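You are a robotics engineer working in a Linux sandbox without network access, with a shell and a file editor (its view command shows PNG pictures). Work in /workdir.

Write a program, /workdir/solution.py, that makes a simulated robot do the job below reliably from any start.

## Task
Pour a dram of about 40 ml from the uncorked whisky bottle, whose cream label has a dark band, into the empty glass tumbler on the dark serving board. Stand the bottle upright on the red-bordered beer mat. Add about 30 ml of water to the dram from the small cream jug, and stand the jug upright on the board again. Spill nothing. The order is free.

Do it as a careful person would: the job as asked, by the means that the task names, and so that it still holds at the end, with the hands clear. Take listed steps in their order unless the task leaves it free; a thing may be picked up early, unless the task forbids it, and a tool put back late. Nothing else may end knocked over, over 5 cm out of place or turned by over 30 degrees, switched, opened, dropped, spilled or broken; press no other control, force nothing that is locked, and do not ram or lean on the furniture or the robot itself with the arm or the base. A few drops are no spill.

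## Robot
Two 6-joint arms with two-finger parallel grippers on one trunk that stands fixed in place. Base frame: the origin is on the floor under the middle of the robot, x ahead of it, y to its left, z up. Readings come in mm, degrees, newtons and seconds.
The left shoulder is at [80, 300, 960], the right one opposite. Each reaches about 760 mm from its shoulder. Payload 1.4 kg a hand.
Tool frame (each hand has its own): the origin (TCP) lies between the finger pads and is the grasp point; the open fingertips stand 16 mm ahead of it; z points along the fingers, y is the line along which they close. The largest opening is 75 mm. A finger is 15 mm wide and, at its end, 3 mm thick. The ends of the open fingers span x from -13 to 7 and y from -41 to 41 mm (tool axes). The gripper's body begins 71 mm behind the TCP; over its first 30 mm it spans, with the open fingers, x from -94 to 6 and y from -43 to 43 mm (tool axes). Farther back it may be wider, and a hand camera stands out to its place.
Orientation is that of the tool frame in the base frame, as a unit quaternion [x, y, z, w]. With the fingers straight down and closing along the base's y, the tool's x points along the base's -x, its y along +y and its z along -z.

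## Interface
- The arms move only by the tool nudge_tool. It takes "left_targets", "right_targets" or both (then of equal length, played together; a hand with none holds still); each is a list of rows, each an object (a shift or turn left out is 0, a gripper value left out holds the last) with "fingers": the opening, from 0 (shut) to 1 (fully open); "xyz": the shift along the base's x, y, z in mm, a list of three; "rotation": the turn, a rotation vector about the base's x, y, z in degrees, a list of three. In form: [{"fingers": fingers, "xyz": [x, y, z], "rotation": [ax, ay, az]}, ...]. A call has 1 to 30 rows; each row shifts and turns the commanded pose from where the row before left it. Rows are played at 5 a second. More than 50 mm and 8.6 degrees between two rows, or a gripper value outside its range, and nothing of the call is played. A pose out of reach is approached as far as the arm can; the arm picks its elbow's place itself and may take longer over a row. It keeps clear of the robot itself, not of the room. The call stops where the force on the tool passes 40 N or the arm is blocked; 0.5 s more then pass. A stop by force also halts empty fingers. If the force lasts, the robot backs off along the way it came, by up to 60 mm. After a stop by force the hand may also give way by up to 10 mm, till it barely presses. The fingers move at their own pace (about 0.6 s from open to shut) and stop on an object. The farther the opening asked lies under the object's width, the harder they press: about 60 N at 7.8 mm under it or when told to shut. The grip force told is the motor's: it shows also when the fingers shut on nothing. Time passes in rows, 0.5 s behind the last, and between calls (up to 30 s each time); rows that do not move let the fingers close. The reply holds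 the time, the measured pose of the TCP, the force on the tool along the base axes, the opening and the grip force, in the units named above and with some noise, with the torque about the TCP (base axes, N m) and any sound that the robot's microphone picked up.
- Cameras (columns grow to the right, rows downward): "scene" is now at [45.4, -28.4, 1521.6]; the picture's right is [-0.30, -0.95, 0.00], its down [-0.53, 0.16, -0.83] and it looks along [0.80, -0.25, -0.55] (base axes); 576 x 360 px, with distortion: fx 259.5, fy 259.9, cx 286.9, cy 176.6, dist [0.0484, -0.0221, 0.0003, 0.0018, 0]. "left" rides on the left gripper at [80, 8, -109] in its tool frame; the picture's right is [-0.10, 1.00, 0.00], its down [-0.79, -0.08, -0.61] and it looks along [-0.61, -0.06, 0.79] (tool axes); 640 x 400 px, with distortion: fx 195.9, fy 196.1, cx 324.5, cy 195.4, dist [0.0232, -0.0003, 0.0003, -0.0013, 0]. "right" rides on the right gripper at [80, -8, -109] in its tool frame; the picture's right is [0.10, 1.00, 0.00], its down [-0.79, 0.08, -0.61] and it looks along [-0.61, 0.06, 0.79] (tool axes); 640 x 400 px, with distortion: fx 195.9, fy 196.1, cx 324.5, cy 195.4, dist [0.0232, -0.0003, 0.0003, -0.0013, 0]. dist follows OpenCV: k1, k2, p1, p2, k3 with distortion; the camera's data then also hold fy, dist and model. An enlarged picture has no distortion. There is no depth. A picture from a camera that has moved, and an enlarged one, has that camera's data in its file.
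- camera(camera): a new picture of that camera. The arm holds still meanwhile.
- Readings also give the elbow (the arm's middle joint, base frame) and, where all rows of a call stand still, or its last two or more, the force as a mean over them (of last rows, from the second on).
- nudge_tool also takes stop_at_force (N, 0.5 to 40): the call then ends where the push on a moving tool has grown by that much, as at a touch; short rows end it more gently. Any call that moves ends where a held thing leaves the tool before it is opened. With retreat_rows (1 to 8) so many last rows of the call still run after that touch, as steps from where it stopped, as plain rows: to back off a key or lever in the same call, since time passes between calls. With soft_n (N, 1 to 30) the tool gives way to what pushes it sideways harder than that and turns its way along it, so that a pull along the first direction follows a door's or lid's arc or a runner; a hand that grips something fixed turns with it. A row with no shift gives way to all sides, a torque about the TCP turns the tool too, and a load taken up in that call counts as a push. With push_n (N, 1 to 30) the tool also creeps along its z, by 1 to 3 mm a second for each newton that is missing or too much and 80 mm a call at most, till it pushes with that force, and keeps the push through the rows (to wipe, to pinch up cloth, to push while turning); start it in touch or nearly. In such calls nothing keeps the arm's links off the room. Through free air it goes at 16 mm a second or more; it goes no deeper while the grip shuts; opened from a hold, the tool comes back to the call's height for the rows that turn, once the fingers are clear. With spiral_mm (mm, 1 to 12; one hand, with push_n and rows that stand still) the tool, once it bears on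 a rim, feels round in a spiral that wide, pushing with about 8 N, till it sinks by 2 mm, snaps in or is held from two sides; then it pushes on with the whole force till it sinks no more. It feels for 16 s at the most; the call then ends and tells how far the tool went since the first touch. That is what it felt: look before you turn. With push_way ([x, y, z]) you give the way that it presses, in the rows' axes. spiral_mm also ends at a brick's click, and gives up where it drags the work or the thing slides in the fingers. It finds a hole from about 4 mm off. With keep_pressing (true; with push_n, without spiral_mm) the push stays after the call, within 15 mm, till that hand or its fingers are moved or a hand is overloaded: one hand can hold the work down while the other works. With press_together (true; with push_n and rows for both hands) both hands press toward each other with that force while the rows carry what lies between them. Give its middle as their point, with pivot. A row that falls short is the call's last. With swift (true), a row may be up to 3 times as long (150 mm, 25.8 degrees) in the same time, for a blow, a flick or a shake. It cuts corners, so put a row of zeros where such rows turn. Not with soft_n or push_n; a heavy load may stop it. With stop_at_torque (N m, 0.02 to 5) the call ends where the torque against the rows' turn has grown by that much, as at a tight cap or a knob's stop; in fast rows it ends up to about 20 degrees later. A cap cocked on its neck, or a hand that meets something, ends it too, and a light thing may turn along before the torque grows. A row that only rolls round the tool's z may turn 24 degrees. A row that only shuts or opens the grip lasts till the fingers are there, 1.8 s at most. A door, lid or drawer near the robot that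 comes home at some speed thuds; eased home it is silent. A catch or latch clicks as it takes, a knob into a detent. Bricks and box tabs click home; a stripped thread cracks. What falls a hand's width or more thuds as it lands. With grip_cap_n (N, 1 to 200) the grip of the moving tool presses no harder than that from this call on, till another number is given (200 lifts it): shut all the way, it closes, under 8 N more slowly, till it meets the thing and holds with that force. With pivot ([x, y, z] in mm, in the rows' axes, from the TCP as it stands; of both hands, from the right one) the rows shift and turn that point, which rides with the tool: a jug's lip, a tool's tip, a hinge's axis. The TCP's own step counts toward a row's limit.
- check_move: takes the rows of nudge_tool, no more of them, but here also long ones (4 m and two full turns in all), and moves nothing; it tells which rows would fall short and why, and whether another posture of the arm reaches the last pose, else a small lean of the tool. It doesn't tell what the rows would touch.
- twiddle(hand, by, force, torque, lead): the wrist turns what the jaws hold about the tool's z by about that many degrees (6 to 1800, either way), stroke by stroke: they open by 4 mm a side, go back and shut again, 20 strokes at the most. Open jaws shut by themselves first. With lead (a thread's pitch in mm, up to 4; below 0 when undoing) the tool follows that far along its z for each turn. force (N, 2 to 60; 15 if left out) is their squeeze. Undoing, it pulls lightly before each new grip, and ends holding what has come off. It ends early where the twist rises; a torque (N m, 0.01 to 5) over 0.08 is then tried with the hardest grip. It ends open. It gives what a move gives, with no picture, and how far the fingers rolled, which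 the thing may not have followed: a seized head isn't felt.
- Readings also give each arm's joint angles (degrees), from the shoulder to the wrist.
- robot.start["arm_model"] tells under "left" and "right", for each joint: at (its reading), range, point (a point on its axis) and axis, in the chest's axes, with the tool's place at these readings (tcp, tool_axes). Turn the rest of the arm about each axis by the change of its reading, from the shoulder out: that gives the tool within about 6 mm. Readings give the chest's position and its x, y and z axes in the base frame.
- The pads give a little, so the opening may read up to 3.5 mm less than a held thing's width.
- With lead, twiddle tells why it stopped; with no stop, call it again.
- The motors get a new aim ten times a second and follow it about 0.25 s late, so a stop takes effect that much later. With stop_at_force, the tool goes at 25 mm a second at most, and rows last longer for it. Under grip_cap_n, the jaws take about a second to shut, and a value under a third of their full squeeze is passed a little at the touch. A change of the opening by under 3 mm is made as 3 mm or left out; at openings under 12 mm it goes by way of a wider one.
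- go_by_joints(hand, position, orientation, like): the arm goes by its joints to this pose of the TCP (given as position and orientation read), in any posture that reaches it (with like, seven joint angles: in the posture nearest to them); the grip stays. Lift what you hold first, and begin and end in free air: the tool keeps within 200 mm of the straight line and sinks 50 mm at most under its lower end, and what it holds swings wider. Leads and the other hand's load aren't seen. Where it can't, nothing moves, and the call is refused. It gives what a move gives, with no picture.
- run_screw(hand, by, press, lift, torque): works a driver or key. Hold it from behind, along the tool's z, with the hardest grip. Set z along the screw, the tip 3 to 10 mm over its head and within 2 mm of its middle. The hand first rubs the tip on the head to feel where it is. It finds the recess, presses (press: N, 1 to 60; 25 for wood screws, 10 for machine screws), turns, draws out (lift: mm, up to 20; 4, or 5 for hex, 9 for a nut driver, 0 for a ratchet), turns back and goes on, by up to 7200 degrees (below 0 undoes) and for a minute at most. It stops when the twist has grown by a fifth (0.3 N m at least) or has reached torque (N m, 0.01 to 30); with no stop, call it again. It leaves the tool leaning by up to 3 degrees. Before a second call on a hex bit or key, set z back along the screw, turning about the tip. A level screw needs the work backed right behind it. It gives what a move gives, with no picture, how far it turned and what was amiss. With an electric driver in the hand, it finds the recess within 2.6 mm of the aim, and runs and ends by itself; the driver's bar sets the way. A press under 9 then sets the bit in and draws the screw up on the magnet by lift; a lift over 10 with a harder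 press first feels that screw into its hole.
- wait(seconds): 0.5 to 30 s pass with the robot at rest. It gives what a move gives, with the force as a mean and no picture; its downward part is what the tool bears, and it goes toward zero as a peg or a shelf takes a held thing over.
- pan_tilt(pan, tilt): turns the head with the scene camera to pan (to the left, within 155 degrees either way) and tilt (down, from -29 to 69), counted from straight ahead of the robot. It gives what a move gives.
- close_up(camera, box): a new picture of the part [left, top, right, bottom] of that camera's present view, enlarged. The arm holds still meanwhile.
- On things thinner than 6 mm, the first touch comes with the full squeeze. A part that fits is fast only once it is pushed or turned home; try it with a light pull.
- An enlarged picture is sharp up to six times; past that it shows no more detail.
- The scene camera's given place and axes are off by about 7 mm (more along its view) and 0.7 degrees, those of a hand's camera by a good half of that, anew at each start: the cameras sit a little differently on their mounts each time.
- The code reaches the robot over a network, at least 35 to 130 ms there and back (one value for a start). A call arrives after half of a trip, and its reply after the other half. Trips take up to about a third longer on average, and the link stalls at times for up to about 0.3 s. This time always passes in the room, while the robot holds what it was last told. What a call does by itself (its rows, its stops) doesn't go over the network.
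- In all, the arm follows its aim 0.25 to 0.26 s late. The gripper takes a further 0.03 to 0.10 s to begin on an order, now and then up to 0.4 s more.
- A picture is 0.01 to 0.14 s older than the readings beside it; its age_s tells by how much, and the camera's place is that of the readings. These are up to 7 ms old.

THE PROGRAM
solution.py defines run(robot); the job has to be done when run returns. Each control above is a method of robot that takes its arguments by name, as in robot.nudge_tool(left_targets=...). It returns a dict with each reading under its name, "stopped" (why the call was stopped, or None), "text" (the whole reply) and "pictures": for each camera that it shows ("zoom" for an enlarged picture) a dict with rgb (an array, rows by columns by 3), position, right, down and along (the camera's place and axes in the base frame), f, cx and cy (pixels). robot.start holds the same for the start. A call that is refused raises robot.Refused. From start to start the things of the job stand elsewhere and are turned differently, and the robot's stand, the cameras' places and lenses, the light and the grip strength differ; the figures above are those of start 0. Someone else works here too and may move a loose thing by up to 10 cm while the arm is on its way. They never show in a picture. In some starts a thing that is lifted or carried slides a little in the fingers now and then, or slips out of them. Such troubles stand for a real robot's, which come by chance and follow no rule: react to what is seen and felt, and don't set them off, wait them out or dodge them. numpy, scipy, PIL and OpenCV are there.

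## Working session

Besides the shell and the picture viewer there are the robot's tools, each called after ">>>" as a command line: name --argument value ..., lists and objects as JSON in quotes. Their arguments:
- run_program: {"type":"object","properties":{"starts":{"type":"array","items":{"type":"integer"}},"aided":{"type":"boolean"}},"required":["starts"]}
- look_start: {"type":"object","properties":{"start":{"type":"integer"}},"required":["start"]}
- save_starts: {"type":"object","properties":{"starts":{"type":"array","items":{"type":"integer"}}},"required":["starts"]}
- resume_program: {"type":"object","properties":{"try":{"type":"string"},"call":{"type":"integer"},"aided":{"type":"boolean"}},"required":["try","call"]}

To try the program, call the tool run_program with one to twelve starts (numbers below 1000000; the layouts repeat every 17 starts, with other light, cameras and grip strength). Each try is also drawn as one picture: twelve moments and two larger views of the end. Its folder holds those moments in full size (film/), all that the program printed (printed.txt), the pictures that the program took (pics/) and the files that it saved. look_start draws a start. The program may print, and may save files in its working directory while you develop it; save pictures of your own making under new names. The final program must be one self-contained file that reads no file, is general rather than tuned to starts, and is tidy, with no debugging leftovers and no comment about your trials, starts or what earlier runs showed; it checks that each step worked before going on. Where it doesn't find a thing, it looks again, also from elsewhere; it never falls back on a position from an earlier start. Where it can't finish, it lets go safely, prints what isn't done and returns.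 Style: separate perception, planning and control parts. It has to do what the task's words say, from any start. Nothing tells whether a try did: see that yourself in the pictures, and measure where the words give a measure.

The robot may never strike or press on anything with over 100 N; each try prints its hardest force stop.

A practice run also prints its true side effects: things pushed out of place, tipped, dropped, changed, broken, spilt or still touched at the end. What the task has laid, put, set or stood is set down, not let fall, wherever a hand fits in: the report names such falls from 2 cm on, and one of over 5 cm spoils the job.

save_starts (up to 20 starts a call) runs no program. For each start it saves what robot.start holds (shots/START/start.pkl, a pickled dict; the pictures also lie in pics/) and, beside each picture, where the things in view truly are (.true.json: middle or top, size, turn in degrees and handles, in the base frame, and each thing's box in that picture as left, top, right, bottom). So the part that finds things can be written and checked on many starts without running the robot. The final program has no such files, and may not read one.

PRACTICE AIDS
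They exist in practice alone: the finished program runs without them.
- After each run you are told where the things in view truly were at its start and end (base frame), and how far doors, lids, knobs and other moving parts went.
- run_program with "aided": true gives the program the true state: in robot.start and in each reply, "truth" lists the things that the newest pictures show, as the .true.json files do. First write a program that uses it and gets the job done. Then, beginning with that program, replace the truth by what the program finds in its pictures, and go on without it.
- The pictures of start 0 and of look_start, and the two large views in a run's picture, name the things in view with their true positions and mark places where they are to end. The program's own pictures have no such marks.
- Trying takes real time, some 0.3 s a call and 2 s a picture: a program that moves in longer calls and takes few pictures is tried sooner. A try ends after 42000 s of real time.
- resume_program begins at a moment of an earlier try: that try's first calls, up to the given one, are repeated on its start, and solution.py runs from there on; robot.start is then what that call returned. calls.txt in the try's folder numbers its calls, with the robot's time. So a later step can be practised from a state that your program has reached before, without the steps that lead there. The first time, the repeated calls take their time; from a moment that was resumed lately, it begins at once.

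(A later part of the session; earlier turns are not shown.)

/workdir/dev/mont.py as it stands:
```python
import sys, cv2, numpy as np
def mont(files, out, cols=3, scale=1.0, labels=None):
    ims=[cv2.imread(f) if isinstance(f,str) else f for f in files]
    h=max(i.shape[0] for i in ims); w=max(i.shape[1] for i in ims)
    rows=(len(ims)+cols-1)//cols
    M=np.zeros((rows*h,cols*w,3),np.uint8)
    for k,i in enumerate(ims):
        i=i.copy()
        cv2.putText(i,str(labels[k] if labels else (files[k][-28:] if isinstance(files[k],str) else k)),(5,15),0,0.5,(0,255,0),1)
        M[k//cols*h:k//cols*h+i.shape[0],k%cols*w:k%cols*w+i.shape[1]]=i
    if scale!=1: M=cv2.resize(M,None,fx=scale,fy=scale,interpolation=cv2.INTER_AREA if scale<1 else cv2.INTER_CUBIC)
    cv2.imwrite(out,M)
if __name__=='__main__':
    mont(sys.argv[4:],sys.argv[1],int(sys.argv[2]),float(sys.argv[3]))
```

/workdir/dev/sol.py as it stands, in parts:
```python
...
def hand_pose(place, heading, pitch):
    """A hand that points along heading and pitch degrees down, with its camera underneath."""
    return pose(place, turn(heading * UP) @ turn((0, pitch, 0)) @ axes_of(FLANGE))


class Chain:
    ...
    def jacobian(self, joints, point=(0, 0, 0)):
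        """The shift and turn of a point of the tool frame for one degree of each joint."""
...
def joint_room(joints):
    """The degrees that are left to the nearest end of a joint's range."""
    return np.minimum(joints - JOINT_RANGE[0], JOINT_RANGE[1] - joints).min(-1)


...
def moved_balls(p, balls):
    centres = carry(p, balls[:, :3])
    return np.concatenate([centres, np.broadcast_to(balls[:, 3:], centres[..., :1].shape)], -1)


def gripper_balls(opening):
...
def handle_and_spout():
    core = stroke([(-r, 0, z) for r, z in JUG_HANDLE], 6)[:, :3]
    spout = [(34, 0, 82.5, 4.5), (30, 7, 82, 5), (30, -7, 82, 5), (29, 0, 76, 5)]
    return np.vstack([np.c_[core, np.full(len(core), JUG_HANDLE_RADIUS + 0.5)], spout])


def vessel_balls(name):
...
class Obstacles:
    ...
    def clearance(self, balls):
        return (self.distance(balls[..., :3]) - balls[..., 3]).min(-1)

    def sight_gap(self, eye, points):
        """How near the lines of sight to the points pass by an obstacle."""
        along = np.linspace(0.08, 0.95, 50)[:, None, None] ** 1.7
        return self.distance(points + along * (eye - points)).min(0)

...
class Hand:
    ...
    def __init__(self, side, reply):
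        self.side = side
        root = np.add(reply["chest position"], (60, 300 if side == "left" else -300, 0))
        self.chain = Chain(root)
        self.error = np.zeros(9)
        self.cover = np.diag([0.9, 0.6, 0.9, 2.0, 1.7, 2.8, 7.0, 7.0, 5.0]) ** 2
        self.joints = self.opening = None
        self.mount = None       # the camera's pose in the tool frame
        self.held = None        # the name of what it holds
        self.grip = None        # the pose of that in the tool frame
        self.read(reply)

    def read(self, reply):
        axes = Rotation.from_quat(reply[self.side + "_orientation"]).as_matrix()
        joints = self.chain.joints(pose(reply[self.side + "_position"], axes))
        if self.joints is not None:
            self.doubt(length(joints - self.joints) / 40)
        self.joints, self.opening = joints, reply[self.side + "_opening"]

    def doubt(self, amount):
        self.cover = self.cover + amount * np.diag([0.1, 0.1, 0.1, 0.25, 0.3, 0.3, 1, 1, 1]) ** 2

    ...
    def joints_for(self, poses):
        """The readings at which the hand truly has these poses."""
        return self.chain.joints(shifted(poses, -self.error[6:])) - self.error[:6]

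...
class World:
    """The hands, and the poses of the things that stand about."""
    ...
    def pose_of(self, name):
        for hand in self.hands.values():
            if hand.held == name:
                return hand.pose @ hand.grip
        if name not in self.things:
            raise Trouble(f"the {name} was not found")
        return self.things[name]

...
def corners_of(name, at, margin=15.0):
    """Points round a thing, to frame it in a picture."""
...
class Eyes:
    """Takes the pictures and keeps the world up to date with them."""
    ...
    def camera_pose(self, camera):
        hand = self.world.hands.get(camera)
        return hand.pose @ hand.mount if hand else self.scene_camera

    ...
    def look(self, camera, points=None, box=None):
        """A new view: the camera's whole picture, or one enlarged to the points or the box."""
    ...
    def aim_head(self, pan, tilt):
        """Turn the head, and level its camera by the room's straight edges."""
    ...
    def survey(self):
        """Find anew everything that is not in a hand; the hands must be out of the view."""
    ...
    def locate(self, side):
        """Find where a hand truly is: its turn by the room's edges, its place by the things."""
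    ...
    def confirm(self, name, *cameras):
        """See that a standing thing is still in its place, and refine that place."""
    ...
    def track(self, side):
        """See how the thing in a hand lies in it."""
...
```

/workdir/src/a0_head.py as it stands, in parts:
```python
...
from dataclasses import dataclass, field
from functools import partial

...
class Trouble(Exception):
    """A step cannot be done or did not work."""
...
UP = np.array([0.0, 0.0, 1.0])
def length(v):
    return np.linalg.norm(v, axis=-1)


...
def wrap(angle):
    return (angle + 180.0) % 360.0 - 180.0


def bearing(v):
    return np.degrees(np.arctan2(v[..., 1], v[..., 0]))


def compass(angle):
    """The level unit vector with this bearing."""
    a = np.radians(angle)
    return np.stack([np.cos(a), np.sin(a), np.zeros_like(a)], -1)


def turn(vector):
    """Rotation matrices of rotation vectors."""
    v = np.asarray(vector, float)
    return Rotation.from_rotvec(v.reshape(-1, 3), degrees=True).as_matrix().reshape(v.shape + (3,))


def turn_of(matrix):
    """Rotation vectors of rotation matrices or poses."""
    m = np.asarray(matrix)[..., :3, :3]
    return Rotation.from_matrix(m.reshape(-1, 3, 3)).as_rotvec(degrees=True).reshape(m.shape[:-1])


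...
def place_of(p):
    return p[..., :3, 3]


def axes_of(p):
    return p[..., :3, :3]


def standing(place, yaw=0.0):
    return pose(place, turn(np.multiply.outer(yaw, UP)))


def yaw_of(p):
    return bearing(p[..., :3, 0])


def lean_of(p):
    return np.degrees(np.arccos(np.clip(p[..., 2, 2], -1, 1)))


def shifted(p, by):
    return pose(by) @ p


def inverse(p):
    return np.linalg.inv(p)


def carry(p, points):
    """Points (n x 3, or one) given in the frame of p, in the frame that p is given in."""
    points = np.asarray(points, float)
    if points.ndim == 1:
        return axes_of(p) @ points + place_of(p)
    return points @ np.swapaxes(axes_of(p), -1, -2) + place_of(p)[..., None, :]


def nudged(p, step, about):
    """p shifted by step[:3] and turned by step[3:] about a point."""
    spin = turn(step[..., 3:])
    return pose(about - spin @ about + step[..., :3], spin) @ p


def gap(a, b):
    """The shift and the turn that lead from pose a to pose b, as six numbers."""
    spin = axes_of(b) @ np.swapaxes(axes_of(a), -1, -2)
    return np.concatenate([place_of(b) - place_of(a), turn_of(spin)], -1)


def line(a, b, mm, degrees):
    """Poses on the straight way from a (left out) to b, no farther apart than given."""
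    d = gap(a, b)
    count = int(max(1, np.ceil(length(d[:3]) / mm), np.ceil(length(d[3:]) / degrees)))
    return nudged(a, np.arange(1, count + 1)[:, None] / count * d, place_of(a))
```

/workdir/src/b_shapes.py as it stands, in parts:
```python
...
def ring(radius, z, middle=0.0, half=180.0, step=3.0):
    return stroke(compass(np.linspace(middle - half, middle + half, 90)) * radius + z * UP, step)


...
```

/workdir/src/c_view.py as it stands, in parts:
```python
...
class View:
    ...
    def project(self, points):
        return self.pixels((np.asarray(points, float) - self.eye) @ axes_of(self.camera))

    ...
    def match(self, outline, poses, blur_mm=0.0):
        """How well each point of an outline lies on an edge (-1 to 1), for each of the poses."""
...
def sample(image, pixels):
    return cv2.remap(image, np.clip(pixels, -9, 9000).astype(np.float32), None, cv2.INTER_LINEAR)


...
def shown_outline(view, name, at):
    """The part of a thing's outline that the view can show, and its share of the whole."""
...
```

```bash
cd /workdir; python3 - <<'E'
s=open('src/a0_head.py').read()
a=s.index('def line(')
s=s[:a]+'''def line(a, b, mm, degrees, eased=False):
    """Poses on the straight way from a (left out) to b, no farther apart than given."""
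    d = gap(a, b)
    steps = max(length(d[:3]) / mm, length(d[3:]) / degrees)
    count = int(1.5 * steps + 1.8 if eased else steps + 1)
    t = np.arange(1, count + 1)[:, None] / count
    return nudged(a, (3 * t ** 2 - 2 * t ** 3 if eased else t) * d, place_of(a))


'''
open('src/a0_head.py','w').write(s)
E
cat > src/e_plan.py <<'E'
# ======================================================================================
# Planning
# ======================================================================================

OPEN = 75.0
STAND_OFF = 85.0        # from where a hand goes in to grip
LIFT = 35.0
LIP_SHORT = 9.0         # how far before the tumbler's middle the lip is held
RIM_GAP = 13.0          # between the tumbler and what is poured from


@dataclass(frozen=True)
class Vessel:
    name: str
    side: str           # the hand that pours
    watcher: str        # the hand whose camera reads the level
    lip: tuple
    width: tuple        # the openings that a good grip can have
    weight: float       # a first guess, in newtons
    grips: tuple        # pitch of the hand, height of the fingers
    first_tilt: float   # at which nothing runs out yet
    last_tilt: float
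    tilt_step: float


WHISKY = Vessel("bottle", "left", "right", (11, 0, 274), (58, 68), 4.5, ((10, 120),), 60, 108, 0.7)
WATER = Vessel("jug", "right", "left", (38, 0, 86), (56, 72), 2.5,
               tuple(product((25, 32, 40, 48), (46, 52, 60, 68))), 15, 78, 1.0)


def shortfall(value, least, ample):
    """A cost that is 0 from ample on, rises to 1 at least and is endless below that."""
    return np.where(value < least, np.inf, np.clip((ample - value) / (ample - least), 0, 1) ** 2)


def posture_cost(hand, poses):
    joints = hand.joints_for(poses)
    return shortfall(joint_room(joints), 4, 18) + (joints[..., 4] / 150) ** 2


def backed_off(at, distance):
    return at @ pose(np.multiply.outer(distance, -UP))


def cheapest(options, what):
    """Of (cost, option) pairs, the option that costs least."""
    cost, option = min(options, key=lambda pair: pair[0], default=(np.inf, None))
    if not np.isfinite(cost):
        raise Trouble(f"there is no free way to {what}")
    return option


class Pour:
    """A way of tilting a vessel with its lip over the tumbler, as low as it may be."""

    def __init__(self, vessel, grip, heading=0.0):
        self.vessel, self.heading = vessel, heading
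        self.tilts = np.linspace(vessel.first_tilt, vessel.last_tilt, 25)
        balls = np.vstack([vessel_balls(vessel.name),
                           moved_balls(inverse(grip), gripper_balls(vessel.width[1]))])
        balls = moved_balls(self._tilted(self.tilts), balls)
        outside = np.maximum(length(balls[..., :2]) - KINDS["tumbler"].radius, 0)
        room = (balls[..., 3] + RIM_GAP) ** 2 - outside ** 2
        self.heights = np.where(room > 0, np.sqrt(np.abs(room)) - balls[..., 2], 0).max(1)

    def _tilted(self, tilt):
        axes = turn(np.multiply.outer(tilt, (0, 1, 0)))
        return pose((-LIP_SHORT, 0, 0), axes) @ pose(np.negative(self.vessel.lip))

    def pose(self, tumbler, tilt):
        """The vessel's pose at this tilt."""
        height = KINDS["tumbler"].height + np.interp(tilt, self.tilts, self.heights)
        return (standing(place_of(tumbler), self.heading)
                @ shifted(self._tilted(tilt), np.multiply.outer(height, UP)))


def pour_options(world, vessel, grip):
    hand, pour = world.hands[vessel.side], Pour(vessel, grip)
    headings = np.arange(0, 360, 10.0)
    pour.heading = headings[:, None]
    poses = pour.pose(world.pose_of("tumbler"), pour.tilts[::8]) @ inverse(grip)
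    costs = posture_cost(hand, poses).max(1) + (pour.heights[12:].mean() / 100) ** 2
    able = np.isfinite(costs)
    if able.any():
        obstacles = world.obstacles("left", "right", "tumbler", vessel.name)
        balls = hand.balls(poses[able], vessel.width[1], vessel.name, grip)
        costs[able] += shortfall(obstacles.clearance(balls).min(1), 8, 35)
    return list(zip(costs, headings))


def plan_pour(world, vessel, grip):
    heading = cheapest(pour_options(world, vessel, grip), f"pour from the {vessel.name}")
    return Pour(vessel, grip, heading)


def plan_grasp(world, vessel, to_pour):
    """The hand's pose for gripping a vessel, and the vessel's pose in that hand."""
    hand, at = world.hands[vessel.side], world.pose_of(vessel.name)
    obstacles = world.obstacles("left", "right", vessel.name)
    ears = Obstacles(balls=[moved_balls(at, handle_and_spout())] if vessel is WATER else [])
    outward = bearing(place_of(at) - hand.chain.root)
    grasps = np.array([hand_pose(carry(at, height * UP), outward + swerve, pitch) @ pose(3 * UP)
                       for swerve in range(-72, 73, 4) for pitch, height in vessel.grips])
    ways = backed_off(grasps[:, None], np.linspace(0, STAND_OFF, 8))
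    balls = hand.balls(ways, OPEN)
    costs = (posture_cost(hand, ways).max(1) + shortfall(obstacles.clearance(balls).min(1), 5, 22)
             + 2 * shortfall(ears.clearance(balls).min(1), 2.5, 9))
    options = [(np.inf, None)]
    for cost, grasp in sorted(zip(costs, grasps), key=lambda pair: pair[0]):
        if cost >= min(total for total, _ in options):
            break
        if vessel is WHISKY:
            at = standing(place_of(at), bearing(grasp[:3, 2]) - 90)
        grip = inverse(grasp) @ at
        cost += min(pour_options(world, vessel, grip))[0] if to_pour else 0
        options.append((cost, (grasp, grip)))
    return cheapest(options, f"grip the {vessel.name}")


def plan_watch(world, vessel, grip, pour, busy):
    """A pose from which the free hand sees the level and keeps clear of the busy poses."""
    hand, worker = world.hands[vessel.watcher], world.hands[vessel.side]
    tumbler = world.pose_of("tumbler")
    level = carry(tumbler, 25 * UP)
    poses, costs = [], []
    for around, distance, rise, swerve in product(range(90, 271, 8), (260, 320, 380), (14, 20),
                                                  (-20, 0, 20)):
        eye = level + distance * (compass(around) + np.tan(np.radians(rise)) * UP)
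        poses.append(hand_pose(eye, around + 180 + swerve, 8 + rise) @ pose(-place_of(hand.mount)))
        costs.append((distance / 900) ** 2 + (swerve / 100) ** 2 + (rise / 50) ** 2)
    poses = np.array(poses)
    costs = costs + posture_cost(hand, poses) + shortfall(place_of(poses)[:, 0], 300, 360)

    def swept(path):
        return worker.balls(path, OPEN, vessel.name, grip).reshape(-1, 4)

    pouring = swept(pour.pose(tumbler, pour.tilts[::6]) @ inverse(grip))
    obstacles = world.obstacles("left", "right")
    obstacles.balls += [pouring, swept(busy)]
    able = np.isfinite(costs)
    costs[able] += shortfall(obstacles.clearance(hand.balls(poses[able], OPEN)), 20, 60)
    screens = world.obstacles("left", "right", "tumbler", vessel.name, "furniture")
    screens.balls.append(pouring)
    wall = np.vstack([ring(26, z, step=20)[:, :3] for z in (10, 42)]) + place_of(tumbler)
    for k in np.flatnonzero(np.isfinite(costs)):
        eye = place_of(poses[k] @ hand.mount)
        costs[k] += 2 * shortfall(screens.sight_gap(eye, wall).min(), -5, 20)
    return cheapest(zip(costs, poses), "watch the tumbler")


def plan_stand(world, side, places, yaw):
    """The pose in which to stand a held thing: at the first of the places, or near it."""
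    hand = world.hands[side]
    swerves = np.arange(-180, 180, 10.0)
    obstacles = world.obstacles("left", "right", hand.held)
    options = []
    for place in places:
        stands = standing(place, yaw + swerves)
        holds = stands @ inverse(hand.grip)
        ways = backed_off(holds[:, None], np.linspace(0, STAND_OFF, 4))
        room = np.minimum(obstacles.clearance(hand.balls(ways, OPEN)).min(1),
                          obstacles.clearance(hand.balls(shifted(holds, LIFT * UP))))
        costs = (posture_cost(hand, ways).max(1) + shortfall(room, 4, 22) + (swerves / 150) ** 2
                 + length(place - places[0]) / 50)
        options += zip(costs, stands)
    return cheapest(options, f"stand the {hand.held}")


def plan_route(world, side, goal):
    """Corner poses of a free way to the goal: straight, or raised and drawn back as needed."""
    hand = world.hands[side]
    start, obstacles = hand.pose, world.obstacles(side, hand.held)
    ends = np.array([start, goal])
    room_at_ends = obstacles.clearance(hand.balls(ends))
    least_joint_room = min(3, joint_room(hand.joints_for(ends)).min() - 1)
    options = []
    for rise, front in product((None, 0, 40, 80, 130), (2000, 500, 420, 350)):
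        corners = ends.copy()
        corners[:, 0, 3] = np.minimum(corners[:, 0, 3], front)
        if rise is not None:
            corners[:, 2, 3] = corners[:, 2, 3].max() + rise
        for route in ([start, *corners, goal], [start, corners[1], goal],
                      [start, corners[0], goal]):
            poses = np.vstack([line(a, b, 20, 8) for a, b in zip(route, route[1:])])
            if joint_room(hand.joints_for(poses)).min() < least_joint_room:
                continue
            from_ends = length(place_of(poses)[:, None] - place_of(ends))
            wanted = np.minimum((room_at_ends + 0.3 * from_ends).min(1), 35)
            spare = (obstacles.clearance(hand.balls(poses)) - wanted) / np.maximum(wanted, 10)
            options.append((shortfall(spare.min(), -0.5, 0) + len(poses) / 100, route[1:]))
    return cheapest(options, f"move the {side} hand")


def park_pose(hand):
    """A pose out of the head camera's view, with any load upright."""
    side = np.sign(hand.chain.root[1])
    if not hand.held:
        return hand_pose((300, 360 * side, 1080), -20 * side, 55)
    heading = bearing(inverse(hand.grip)[:3, 2])
    return standing((410, 400 * side, 1010), 10 * side - heading) @ inverse(hand.grip)


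E
cat > src/f_control.py <<'E'
# ======================================================================================
# Control
# ======================================================================================

STIFFNESS = np.array([80, 80, 80, 10, 10, 10.0])                # N m per radian
FRICTION = np.array([0.19, 0.42, 0.38, 0.44, 0.23, 0.26])       # degrees that a joint trails


class Arm:
    """Moves one hand to true poses, making up for the soft joints' sag and friction."""

    def __init__(self, robot, world, side):
        self.robot, self.world, self.side = robot, world, side
        self.hand = world.hands[side]
        self.command = self.hand.chain.hand(self.hand.joints)
        self.bias = np.zeros(6)         # what the joints were last seen to miss their aim by
        self.moving = np.zeros(6)       # the way each joint last went
        self.weight, self.weight_at = 0.0, np.zeros(3)
        self.empty_bias = self.bias

    def _sag(self, joints):
        """The joints' give under one newton of load."""
        levers = np.degrees(self.hand.chain.jacobian(joints, self.weight_at)[..., 2, :]) / 1000
        return -np.degrees(levers / STIFFNESS)

    def _play(self, rows):
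        for first in range(0, len(rows), 30):
            reply = self.robot.nudge_tool(**{self.side + "_targets": rows[first:first + 30]})
            for hand in self.world.hands.values():
                hand.read(reply)
            lost = self.hand.held and self.hand.opening < 45
            if lost:
                self._unload()
            if reply["stopped"] or lost:
                joints = self.hand.joints
                self.command = self.hand.chain.hand(
                    joints - self.weight * self._sag(joints) - self.bias)
                raise Trouble(f"the {self.side} hand "
                              + ("lost its load" if lost else f"was stopped: {reply['stopped']}"))

    def _unload(self):
        self.hand.held, self.weight, self.bias = None, 0.0, self.empty_bias
        self.hand.doubt(6)

    def follow(self, poses, weight=None, touching=False):
        """Go through the poses, one a row, while the load that is borne changes to weight."""
        joints, reached = self.hand.joints_for(poses), self.hand.joints
        weight = self.weight if weight is None else weight
        weights = np.linspace(self.weight, weight, len(poses) + 1)[1:]
        rows = []
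        for aim, load, sag in zip(joints, weights, self._sag(joints)):
            moves = np.abs(aim - reached) > 0.07
            self.moving = np.where(moves, np.sign(aim - reached), self.moving)
            reached = np.where(moves, aim, reached)
            lead = FRICTION * (1 + 0.07 * load * np.array([0, 1, 1, 1, 0, 0])) * self.moving
            command = self.hand.chain.hand(aim + lead - load * sag - self.bias)
            for step in line(self.command, command, 45, 8):
                change = gap(self.command, step).tolist()
                rows.append({"xyz": change[:3], "rotation": change[3:]})
                self.command = step
        self.weight = weight
        self._play(rows)
        if not touching:
            self.bias = self.bias + np.clip(0.8 * (self.hand.joints - reached), -3, 3)

    def go(self, *corners, pace=1.0, **how):
        pace *= 0.7 if self.hand.held else 1.0
        route = [self.hand.pose, *corners]
        self.follow(np.vstack([line(a, b, 35 * pace, 7 * pace, eased=True)
                               for a, b in zip(route, route[1:])]), **how)

    def settle(self, goal, within=1.5):
        for _ in range(5):
            miss = gap(self.hand.pose, goal)
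            if length(miss[:3]) < within and length(miss[3:]) < 0.4 * within:
                return
            self.go(goal, pace=0.4)
        if length(gap(self.hand.pose, goal)[:3]) > within + 5:
            raise Trouble(f"the {self.side} hand does not get to its aim")

    def travel(self, goal, within=4.0):
        if length(gap(self.hand.pose, goal)) > within:
            self.go(*plan_route(self.world, self.side, goal))
            self.settle(goal, within)

    def rise_from_start(self):
        """Come up from in front of the counter's edge."""
        park = park_pose(self.hand)
        self.go(hand_pose((285, place_of(park)[1], 960), 0, 90), park)

    def grip(self, vessel, grip):
        """Shut the fingers on a vessel that stands between them, and lift it."""
        hand = self.hand
        self._play([{"fingers": 0.8}, {"fingers": 0.0}, {}])
        if not vessel.width[0] <= hand.opening <= vessel.width[1]:
            raise Trouble(f"the fingers did not shut on the {vessel.name}'s body")
        del self.world.things[vessel.name]
        hand.held, hand.grip = vessel.name, grip
        hand.doubt(6)
        self.empty_bias, self.weight_at = self.bias, carry(grip, 0.4 * vessel.lip[2] * UP)
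        start = hand.pose
        self.follow(line(start, shifted(start, 5 * UP), 1, 1), weight=vessel.weight)
        self.go(shifted(start, LIFT * UP), pace=0.4)
        sag = self._sag(hand.joints)
        more = sag @ (self.bias - self.empty_bias) / (sag @ sag)
        self.weight, self.bias = self.weight + more, self.bias - more * sag

    def set_down(self, stand):
        """Lower the load till the surface has taken its weight over."""
        hand = self.hand
        goal = stand @ inverse(hand.grip)
        near = shifted(goal, 8 * UP)
        self.go(near, pace=0.3)
        self.settle(near)
        self.follow(line(near, goal, 1.5, 1), touching=True)
        self.bias = (self.bias + self.empty_bias) / 2
        self.follow(line(goal, shifted(goal, -1.5 * UP), 0.2, 1), weight=0.0, touching=True)
        rest = hand.pose @ hand.grip
        if abs(gap(rest, stand)[2]) > 12 or lean_of(rest) > 6:
            raise Trouble(f"the {hand.held} does not come to stand")

    def release(self):
        """Open the fingers and draw them back."""
        hand = self.hand
        if hand.held:
            self.moving = np.zeros(6)
            self._unload()
            self.follow(hand.pose[None], touching=True)
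        self._play([{"fingers": 1.0}, {}])
        self.go(backed_off(hand.pose, STAND_OFF), pace=0.35)


E
cat > src/g_job.py <<'E'
# ======================================================================================
# The job
# ======================================================================================

class Job:
    def __init__(self, robot):
        self.robot, self.world = robot, World(robot.start)
        self.eyes = Eyes(robot, self.world)
        self.arms = {side: Arm(robot, self.world, side) for side in self.world.hands}

    def begin(self):
        for arm in self.arms.values():
            arm.rise_from_start()
        self.eyes.aim_head(0, 42)

    def look_round(self, first):
        for side in sorted(self.arms, key=lambda s: s != first):
            self.arms[side].travel(park_pose(self.world.hands[side]), within=25)
        self.eyes.survey()
        for side in self.arms:
            self.eyes.locate(side)

    def pick_up(self, vessel):
        arm, world = self.arms[vessel.side], self.world
        grasp, grip = plan_grasp(world, vessel, True)
        world.things[vessel.name] = grasp @ grip
        arm.travel(backed_off(grasp, STAND_OFF))
        for distance in (45, 0):
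            self.eyes.locate(vessel.side)
            self.eyes.confirm(vessel.name, vessel.side)
            goal = backed_off(world.things[vessel.name] @ inverse(grip), distance)
            arm.go(goal, pace=0.3)
            arm.settle(goal)
        self.eyes.look(vessel.side)
        arm.grip(vessel, inverse(arm.hand.pose) @ world.things[vessel.name])
        self.eyes.track(vessel.side)

    def pour(self, vessel):
        arm, world, hand = self.arms[vessel.side], self.world, self.world.hands[vessel.side]
        pour = plan_pour(world, vessel, hand.grip)
        self.arms[vessel.watcher].travel(plan_watch(world, vessel, hand.grip, pour, hand.pose))
        self.eyes.locate(vessel.watcher)

        def hold(tilt):
            return pour.pose(world.things["tumbler"], tilt) @ inverse(hand.grip)

        arm.travel(shifted(hold(vessel.first_tilt), 20 * UP))
        self.eyes.confirm("tumbler", vessel.watcher, "scene")
        frame = corners_of("tumbler", world.things["tumbler"], 25)
        ref = None
        tilt, k, after = vessel.first_tilt, 0, 0
        while tilt < vessel.last_tilt:
            if k % 14 == 0 and not after:
                self.eyes.track(vessel.side)
                arm.settle(hold(tilt), 3)
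            tilt += vessel.tilt_step * (0.6 if after else 1)
            k += 1
            arm.follow(hold(tilt)[None])
            view = self.eyes.look(vessel.watcher, frame)
            pts = carry(world.things["tumbler"], np.vstack([ring(r, 11, step=1)[:, :3] for r in range(2, 28)]))
            now = np.log(sample(cv2.GaussianBlur(view.rgb.astype(np.float32), (0, 0), 1), view.project(pts)[None])[0] + 14)
            ch = 0 if ref is None else (np.abs(now - ref).max(1) > 0.25).mean()
            if not after: ref = now
            if after or (ch > 0.04 and k % 14 != 1):
                after += 1
                self.eyes.look(vessel.watcher, frame)
                if after == 1: print("onset", tilt)
                if after > (8 if vessel is WHISKY else 14): break
        arm.follow(hold(np.linspace(tilt, tilt - 10, 4)[1:]))
        self.eyes.look(vessel.watcher, frame)
        self.robot.wait(seconds=1)
        self.eyes.look(vessel.watcher, frame)
        arm.follow(hold(np.linspace(tilt - 10, vessel.first_tilt, 12)))
        arm.go(shifted(hand.pose, 20 * UP))

    def stand(self, vessel, place, yaw):
        arm, world, hand = self.arms[vessel.side], self.world, self.world.hands[vessel.side]
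        stand = plan_stand(world, vessel.side, [place], yaw)
        arm.travel(shifted(stand, LIFT * UP) @ inverse(hand.grip))
        self.eyes.track(vessel.side)
        arm.set_down(stand)
        world.things[vessel.name] = stand
        arm.release()


def run(robot):
    job = Job(robot)
    job.begin()
    job.look_round("left")
    job.pick_up(WHISKY)
    job.pour(WHISKY)
    job.stand(WHISKY, carry(job.world.things["mat"], 2 * UP), -100)
    job.look_round("left")
    home = job.world.things["jug"]
    job.pick_up(WATER)
    job.pour(WATER)
    job.stand(WATER, place_of(home), yaw_of(home))
    job.look_round("left")
E
cat > dev/debug.py <<'E'


# ---- development wrapper ----
import pickle as _pk, time as _tm, traceback as _tb
np.set_printoptions(precision=1,suppress=True,linewidth=200)
_LOG=[]; _TXT=[]; _ST={'n':0,'pic':0,'t':0,'stack':[],'truth':{}}
def say(*a,loud=False):
    s=f"{_ST['n']:3d} {_ST['t']:6.1f} "+' '.join(f'{x:.2f}' if isinstance(x,(float,np.floating)) else str(x) for x in a); _TXT.append(s)
    if loud: print(s)
class _Proxy:
    def __init__(s,r): s._r=r; s.start=r.start; s.Refused=r.Refused
    def __getattr__(s,name):
        f=getattr(s._r,name)
        def g(**k):
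            r=f(**k); _ST['n']+=1; _ST['t']=r.get('time_s',_ST['t']); _ST['pic']+=len(r.get('pictures') or {})
            for t in r.get('truth') or []:
                if 'centre' in t and (t['name']!='whisky bottle' or t['size'][2]==274): _ST['truth'][t['name']]=t
            if r.get('stopped'): say('STOPPED',r['stopped'],r['text'][:300],loud=True)
            snd=[l for l in r.get('text','').split('\n') if 'sound' in l.lower() or 'heard' in l.lower()]
            if snd: say('SOUND',snd,loud=True)
            return r
        return g
def _wrap(owner,name,after=None,before=None):
    f=owner[name] if isinstance(owner,dict) else getattr(owner,name)
    def g(*a,**k):
        _ST['stack'].append(name); t=_tm.process_time(); b=before(*a,**k) if before else None
        try: r=f(*a,**k)
        except Trouble as e:
            if not hasattr(e,'said'): e.said=1; say('TROUBLE','/'.join(_ST['stack']),e,loud=True)
            raise
        finally: _ST['stack'].pop()
        _ST['dt']=_tm.process_time()-t
        if after: after(r,b,*a,**k)
        return r
    if isinstance(owner,dict): owner[name]=g
    else: setattr(owner,name,g)
def _p(P): return f"{place_of(P)} y{yaw_of(P):.0f} l{lean_of(P):.1f}"
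def _h(P): return f"{place_of(P)} h{bearing(P[:3,2]):.0f} p{-np.degrees(np.arcsin(P[2,2])):.0f}"
def _things(w): return dict(w.things,**{h.held:h.pose@h.grip for h in w.hands.values() if h.held})
def _a(r,b,s,camera,*a,**k):
    r._log=dict(n=_ST['n'],pic=_ST['pic'],t=_ST['t'],tag='/'.join(_ST['stack']),cam=camera,camera=r.camera,focal=r.focal,centre=r.centre,dist=r.dist,things=_things(s.world),truth=dict(_ST['truth']),world=_pk.dumps({'yaw':s.world.room_yaw,'things':s.world.things,'hands':{k:{a:b for a,b in vars(h).items() if a!='chain'} for k,h in s.world.hands.items()}}))
    _LOG.append(r._log)
_wrap(Eyes,'look',_a)
def _a(r,b,s,side):
    h=s.world.hands[side]; _LOG[-1]['camera']=s.camera_pose(side); say('locate',side,gap(b,h.pose),'err',h.error,'w/',h.held,'dt',_ST['dt'])
_wrap(Eyes,'locate',_a,lambda s,side:s.world.hands[side].pose)
def _a(r,b,views,name,guess,*a,**k):
    if 'survey' in _ST['stack']: return
    for v in views:
        if hasattr(v,'_log'): v._log['things'][name]=r.pose
    per=[(v._log['cam'][0],round(float(v.match(o,r.pose).mean()),2) if len(o) else 0,round(float(sh),2)) for v in views for o,sh in [shown_outline(v,name,r.pose)]]
    say('fit',name,gap(guess,r.pose),'score',r.score,per,'dt',_ST['dt'])
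_wrap(globals(),'fit',_a)
_wrap(globals(),'search',lambda r,b,v,name,*a,**k:say('search',name,_p(r.pose),r.score,r.share,'dt',_ST['dt']))
def _a(r,b,s,*a,**k):
    for l in _LOG[b:]: l['things']=_things(s.world); l['camera']=s.scene_camera if l['cam']=='scene' else l['camera']
_wrap(Eyes,'survey',_a,lambda *a,**k:len(_LOG))
_wrap(globals(),'plan_grasp',lambda r,b,*a:say('grasp',_h(r[0]),'dt',_ST['dt']))
_wrap(globals(),'plan_pour',lambda r,b,*a:say('pour',r.heading,r.heights[::4],'dt',_ST['dt']))
_wrap(globals(),'plan_watch',lambda r,b,*a:say('watch',_h(r),'dt',_ST['dt']))
_wrap(globals(),'plan_stand',lambda r,b,*a:say('stand',_p(r),'dt',_ST['dt']))
_wrap(globals(),'plan_route',lambda r,b,w,side,g:say('route',side,*[place_of(p).round() for p in r],'dt',_ST['dt']))
_wrap(Arm,'follow',lambda r,b,s,poses,**k:say('  follow',s.side,len(poses),place_of(poses[-1]),'miss',gap(poses[-1],s.hand.pose),'bias',s.bias,'w',s.weight,'o',s.hand.opening))
for _c,_ns in((Eyes,'confirm track'),(Arm,'grip set_down release settle travel'),(Job,' '.join(n for n in vars(Job) if callable(vars(Job)[n]) and not n.startswith('__')))):
    for _n in _ns.split(): _wrap(_c,_n,None,(lambda n:lambda *a,**k:say('>',n))(_n) if _c is Job or _n in('grip','set_down','release') else None)
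_run=run
def run(robot):
    try: _run(_Proxy(robot))
    except Exception: print(_tb.format_exc()[-1200:])
    finally:
        _pk.dump(_LOG,open('log2.pkl','wb')); open('trace.txt','w').write('\n'.join(_TXT)+'\n')
E
cat > mk.sh <<'E'
#!/bin/bash
cd /workdir; cat src/*.py > solution.py; [ "$1" = final ] || cat dev/debug.py >> solution.py; python3 -c "import solution"
E
chmod +x mk.sh; ./mk.sh
```

```text
Traceback (most recent call last):
  File "<string>", line 1, in <module>
    import solution
  File "/workdir/solution.py", line 954, in <module>
    tuple(product((25, 32, 40, 48), (46, 52, 60, 68))), 15, 78, 1.0)
          ^^^^^^^
NameError: name 'product' is not defined
```

>>> run_program --starts '[2]' --aided true

```text
start 2: the program crashed; ended at 0 s after 0 calls; force stops 0; side effects: none; picture: runs/012_start2/film.png
truly, at the start (base frame, mm): whisky bottle middle [628.0, 171.0, 1040.0], turned 38.0 degrees; medium tumbler middle [543.0, -18.0, 975.0], turned -69.0 degrees; beer mat middle [505.0, 265.0, 904.0], turned -165.0 degrees; water jug middle [567.0, -167.0, 974.0], turned -97.0 degrees; cork stopper middle [513.0, 357.0, 919.0], turned -84.0 degrees; glass jar middle [579.0, -282.0, 1006.0], turned -84.0 degrees; serving board middle [616.0, -151.0, 917.0], turned -84.0 degrees; top bar drawer middle [646.0, 516.0, 752.0], slid to 0.0 (shut 0.0, open 415.0); dasher bottle middle [659.0, -83.0, 978.0], turned -84.0 degrees; dasher top middle [659.0, -83.0, 1034.0], turned -84.0 degrees
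truly, at the end (base frame, mm): whisky bottle middle [628.0, 171.0, 1040.0], turned 38.0 degrees; medium tumbler middle [543.0, -18.0, 975.0], turned -69.0 degrees; beer mat middle [505.0, 265.0, 904.0], turned -165.0 degrees; water jug middle [567.0, -167.0, 974.0], turned -97.0 degrees; cork stopper middle [513.0, 357.0, 919.0], turned -84.0 degrees; glass jar middle [579.0, -282.0, 1006.0], turned -84.0 degrees; serving board middle [616.0, -151.0, 917.0], turned -84.0 degrees; top bar drawer middle [646.0, 516.0, 752.0], slid to 0.0 (shut 0.0, open 415.0); dasher bottle middle [659.0, -83.0, 978.0], turned -84.0 degrees; dasher top middle [659.0, -83.0, 1034.0], turned -84.0 degrees
truly, parts that move: top bar drawer slides from 0 (shut) to 415 (open) mm: 0 at the start, 0 to 0 on the way, 0 at the end
Traceback (most recent call last):
  File "solution.py", line 954, in <module>
    tuple(product((25, 32, 40, 48), (46, 52, 60, 68))), 15, 78, 1.0)
          ^^^^^^^
NameError: name 'product' is not defined
```

```bash
cd /workdir; sed -i 's/^from functools import partial/from functools import partial\nfrom itertools import product/' src/a0_head.py; ./mk.sh
cat > dev/lay.py <<'E'
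from tools import *
T="""675,17/563,-149/685,162/562,-262,68/596,-264,-95
584,121/596,-145/709,111/553,-254,-97/615,-278,-97
628,171/543,-18/505,265/567,-167,-97/616,-151,-84
652,-26/646,-162/703,138/532,-298,-136/588,-301,-97
569,83/555,-79/539,203/543,-207,-129/592,-200,-89
702,117/614,-23/563,214/594,-151,-90/659,-167,-90
528,196/692,26/707,222/587,-137,44/643,-122,-86
505,135/572,8/645,279/538,-122,-86/604,-134,-86
578,39/615,-113/761,103/573,-269,-140/627,-266,-96
690,216/595,20/554,282/607,-116,-83/673,-125,-83
532,109/679,-30/641,142/563,-63,-72/610,-177,-86
526,186/573,15/640,211/550,-95,-85/616,-106,-85
648,144/694,-18/715,293/621,-174,-88/686,-161,-85
616,15/556,-112/631,142/544,-253,-98/601,-264,-94
608,134/570,-17/604,261/653,-189,5/629,-154,-87"""
IDS=[0,1,2,3,4,5,6,9,10,11,12,13,14,15,16]
def world(i):
    b,t,m,j,B=[[float(x) for x in p.split(',')] for p in T.split('\n')[IDS.index(i)].split('/')]
    r={'chest position':[0,0,960]}
    for s,g in(('left',1),('right',-1)):
        P=hand_pose((300,360*g,1080),-20*g,55); r[s+'_position']=place_of(P); r[s+'_orientation']=Rotation.from_matrix(axes_of(P)).as_quat(); r[s+'_opening']=75
    w=World(r); Bd=standing((*B[:2],903),B[2]+90); w.room_yaw=B[2]+90
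    for s,g in(('left',1),('right',-1)): w.hands[s].mount=pose((80,8*g,-109),turn(turn_of(np.array([[-.1*g,1,0],[-.79,-.08*g,-.61],[-.61,-.06*g,.79]]).T)))
    w.things=dict(board=Bd,bottle=standing((*b,903)),tumbler=standing((*t,931)),mat=standing((*m,903)),jug=standing(np.r_[j[:2],931]+16*compass(j[2]+180),j[2]+180),jar=standing(carry(Bd,(-50,-127,28))),dasher=standing(carry(Bd,(50,63,28))))
    return w
def put(h,P): h.joints=h.joints_for(P)
def sim(w,verb=True):
    out=[]
    for v in(WHISKY,WATER):
        h=w.hands[v.side]; o=w.hands[v.watcher]; t0=time.time(); home=w.things[v.name]; n=[]
        def tr(h,P):
            r=plan_route(w,h.side,P); n.append(int(sum(length(place_of(b)-place_of(a)) for a,b in zip([h.pose]+r,r)))); put(h,P)
        g,G=plan_grasp(w,v,True); tr(h,backed_off(g,85)); put(h,shifted(g,35*UP)); del w.things[v.name]; h.held=v.name; h.grip=G; h.opening=65
        p=plan_pour(w,v,G); c=min(pour_options(w,v,G))[0]; W=plan_watch(w,v,G,p,h.pose); tr(o,W)
        tr(h,shifted(p.pose(w.things['tumbler'],v.first_tilt),20*UP)@inverse(G))
        s=plan_stand(w,v.side,[carry(w.things['mat'],2*UP) if v is WHISKY else place_of(home)],-100 if v is WHISKY else yaw_of(home))
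        tr(h,shifted(s,35*UP)@inverse(G)); h.held=None; h.opening=75; w.things[v.name]=s; put(h,backed_off(s@inverse(G),85)); tr(h,park_pose(h)); tr(o,park_pose(o))
        e=place_of(W@o.mount)-place_of(w.things['tumbler'])
        out.append(f"{v.name} h{bearing(g[:3,2]):.0f} p{-np.degrees(np.arcsin(g[2,2])):.0f} z{g[2,3]-home[2,3]:.0f} d{wrap(yaw_of(g@G)-bearing(g[:3,2])):.0f} pour{p.heading:.0f} c{c:.2f} H{p.heights[::8].round()} watch{bearing(e):.0f},{length(e):.0f} {n} {time.time()-t0:.1f}s")
    return out
if __name__=='__main__':
    import traceback
    for i in IDS:
        try: print(i,*sim(world(i)),sep=' | ')
        except Trouble as e: print(i,e,[f.lineno for f in traceback.extract_tb(e.__traceback__)])
E
cd dev; python3 lay.py
```

```text
0 there is no free way to grip the bottle [45, 34, 1044, 976]
1 there is no free way to grip the bottle [45, 34, 1044, 976]
2 there is no free way to grip the bottle [45, 34, 1044, 976]
3 there is no free way to grip the bottle [45, 34, 1044, 976]
4 there is no free way to grip the bottle [45, 34, 1044, 976]
5 there is no free way to grip the bottle [45, 34, 1044, 976]
6 there is no free way to grip the bottle [45, 34, 1044, 976]
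9 there is no free way to grip the bottle [45, 34, 1044, 976]
10 there is no free way to grip the bottle [45, 34, 1044, 976]
11 there is no free way to grip the bottle [45, 34, 1044, 976]
12 there is no free way to grip the bottle [45, 34, 1044, 976]
13 there is no free way to grip the bottle [45, 34, 1044, 976]
14 there is no free way to grip the bottle [45, 34, 1044, 976]
15 there is no free way to grip the bottle [45, 34, 1044, 976]
16 there is no free way to grip the bottle [45, 34, 1044, 976]
```

```bash
cd /workdir; python3 - <<'E'
s=open('src/e_plan.py').read()
s=s.replace('''        self.heights = np.where(room > 0, np.sqrt(np.abs(room)) - balls[..., 2], 0).max(1)
''','''        over_board = balls[..., 3] + RIM_GAP - KINDS["tumbler"].height
        lowest = np.where(room > 0, np.sqrt(np.abs(room)), over_board)
        self.heights = (lowest - balls[..., 2]).max(1)
''')
open('src/e_plan.py','w').write(s)
E
cd dev; python3 lay.py
```

```text
0 | bottle h-25 p10 z119 d-90 pour240 c0.42 H[78. 23. 17. 16.] watch-166,275 [434, 233, 114, 199, 358, 233] 1.5s | jug h7 p48 z44 d-119 pour240 c0.17 H[94. 51. 39. 44.] watch114,337 [230, 392, 308, 309, 271, 392] 1.1s
1 | bottle h-19 p10 z119 d-90 pour240 c0.40 H[78. 23. 17. 16.] watch-174,275 [302, 269, 215, 144, 406, 269] 1.3s | jug h-33 p32 z58 d116 pour90 c0.79 H[94. 51. 41. 47.] watch130,398 [257, 344, 149, 214, 236, 344] 1.0s
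2 | bottle h-13 p10 z119 d-90 pour250 c0.42 H[78. 23. 17. 16.] watch-150,275 [305, 312, 120, 179, 154, 312] 1.2s | jug h-40 p32 z66 d123 pour190 c0.36 H[94. 51. 39. 47.] watch138,275 [340, 330, 289, 288, 300, 330] 1.1s
3 there is no free way to grip the jug [45, 34, 1046, 976]
4 there is no free way to grip the jug [45, 34, 1046, 976]
5 | bottle h-16 p10 z119 d-90 pour250 c0.40 H[78. 23. 17. 16.] watch-158,275 [394, 353, 102, 151, 229, 353] 1.3s | jug h-27 p25 z45 d117 pour100 c0.68 H[94. 51. 54. 53.] watch146,398 [361, 270, 156, 155, 319, 270] 1.0s
6 there is no free way to grip the jug [45, 34, 1046, 976]
9 | bottle h-20 p10 z119 d-90 pour260 c0.49 H[78. 23. 17. 16.] watch-150,337 [239, 299, 151, 144, 279, 299] 1.1s | jug h-34 p32 z66 d128 pour180 c1.01 H[94. 51. 39. 50.] watch146,337 [377, 276, 420, 340, 310, 276] 1.3s
10 there is no free way to grip the jug [45, 34, 1046, 976]
11 | bottle h-8 p10 z119 d-90 pour250 c0.38 H[78. 23. 17. 16.] watch-150,275 [340, 369, 130, 163, 194, 369] 1.3s | jug h-32 p25 z67 d129 pour180 c0.50 H[94. 51. 44. 56.] watch154,337 [387, 291, 333, 365, 352, 291] 1.1s
12 there is no free way to grip the jug [45, 34, 1046, 976]
13 | bottle h-14 p10 z119 d-90 pour250 c0.40 H[78. 23. 17. 16.] watch-166,275 [218, 381, 158, 69, 296, 381] 1.1s | jug h-24 p25 z45 d119 pour100 c0.91 H[94. 51. 54. 54.] watch146,398 [400, 230, 199, 235, 322, 230] 1.0s
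14 there is no free way to grip the jug [45, 34, 1046, 976]
15 | bottle h-27 p10 z119 d-90 pour240 c0.40 H[78. 23. 17. 16.] watch-158,275 [395, 247, 90, 136, 326, 247] 1.2s | jug h-49 p40 z58 d131 pour180 c0.29 H[94. 51. 38. 47.] watch122,275 [295, 409, 387, 272, 237, 409] 1.1s
16 | bottle h-17 p10 z119 d-90 pour250 c0.41 H[78. 23. 17. 16.] watch-150,275 [309, 325, 91, 150, 243, 325] 1.3s | jug h-37 p32 z50 d-138 pour250 c0.68 H[94. 51. 48. 59.] watch106,275 [377, 380, 703, 703, 377, 380] 1.2s
```

```bash
cd /workdir/dev; python3 - <<'E'
from lay import *
ears=Obstacles(balls=[handle_and_spout()]); B=gripper_balls(75)
for d in range(0,181,10):
    row=[]
    for p in(20,30,40,50,60):
        best=max((ears.clearance(moved_balls(backed_off(hand_pose((0,0,z),-d,p)@pose(past*UP),np.linspace(0,85,18)),B)).min(),z,past) for z in range(40,76,2) for past in(-3,0,3))
        row.append('%5.1f z%d %2d'%best)
    print(d,*row,sep=' | ')
E
```

```text
0 |  21.2 z74 -3 |  29.5 z74 -3 |  33.0 z70 -3 |  32.0 z74 -3 |  30.9 z74 -3
10 |  22.6 z74 -3 |  27.7 z74 -3 |  28.1 z66 -3 |  26.9 z74 -3 |  25.7 z74 -3
20 |  16.4 z74  0 |  19.9 z74 -3 |  22.8 z72 -3 |  21.6 z74 -3 |  20.8 z40 -3
30 |   8.0 z74  3 |  12.4 z74  0 |  17.0 z74 -3 |  16.2 z74 -3 |  15.0 z74 -3
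40 |   0.9 z74  3 |   5.6 z74  0 |  10.5 z74 -3 |  11.1 z74 -3 |  10.1 z70 -3
50 |  -4.1 z74  3 |  -0.1 z74 -3 |   4.9 z74 -3 |   6.5 z74 -3 |   5.9 z68 -3
60 |  -4.6 z68 -3 |  -3.7 z74  0 |  -0.0 z74  0 |   3.0 z74 -3 |   3.5 z74  0
70 |  -3.6 z70  0 |  -3.5 z68 -3 |  -4.0 z64 -3 |  -2.2 z74  3 |  -0.2 z74  0
80 |  -1.2 z40 -3 |  -3.4 z74 -3 |  -3.4 z72 -3 |  -3.6 z68  0 |  -3.7 z66 -3
90 |   2.0 z40 -3 |  -1.4 z40 -3 |  -3.5 z60 -3 |  -3.8 z48 -3 |  -3.7 z68 -3
100 |   5.4 z40 -3 |   2.5 z40 -3 |  -0.4 z40 -3 |  -2.6 z68  0 |  -2.9 z66 -3
110 |   5.0 z40 -3 |   1.7 z56 -3 |   1.4 z50 -3 |   1.3 z42 -3 |  -0.3 z74 -3
120 |   4.7 z40 -3 |   3.7 z40 -3 |   3.5 z52  3 |   3.4 z44  0 |   3.2 z68 -3
130 |   7.1 z40 -3 |   5.4 z54  3 |   5.3 z48 -3 |   5.3 z60 -3 |   5.3 z74  3
140 |   8.4 z40 -3 |   8.2 z52 -3 |   8.0 z42  0 |   8.3 z74 -3 |   9.3 z74  3
150 |  11.7 z56 -3 |  11.7 z48  3 |  11.7 z74 -3 |  12.6 z74  3 |  14.0 z74 -3
160 |  15.8 z54  0 |  15.8 z48  0 |  16.2 z74  0 |  17.5 z74 -3 |  19.1 z74  0
170 |  20.5 z50 -3 |  20.5 z60 -3 |  21.2 z74  3 |  22.6 z74  0 |  24.3 z74  3
180 |  25.6 z68  0 |  25.6 z74  0 |  26.4 z74 -3 |  27.8 z74  0 |  29.5 z74  3
```

```bash
cd /workdir/dev; python3 - <<'E'
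from tools import *
ims=[];lab=[]
L=load('008*')
for l in L[1:]:
    if 'view' in l: ims.append(l['file']); lab.append(f"{l['n']} {l['tag']}")
print(lab)
mont(ims,'m1.png',4,.6,lab)
E
```

```text
['1 left', '2 left fingers', '3 right', '4 right fingers', '8 scene', '10 right', '11 jug', '12 tumbler0', '13 left', '14 bottle top', '15 bottle foot', '17 right', '18 tumbler', '21 left', '22 hand0', '23 shand0', '25 left', '26 hand90', '27 shand90', '29 left', '30 hand-90', '31 shand-90']
```

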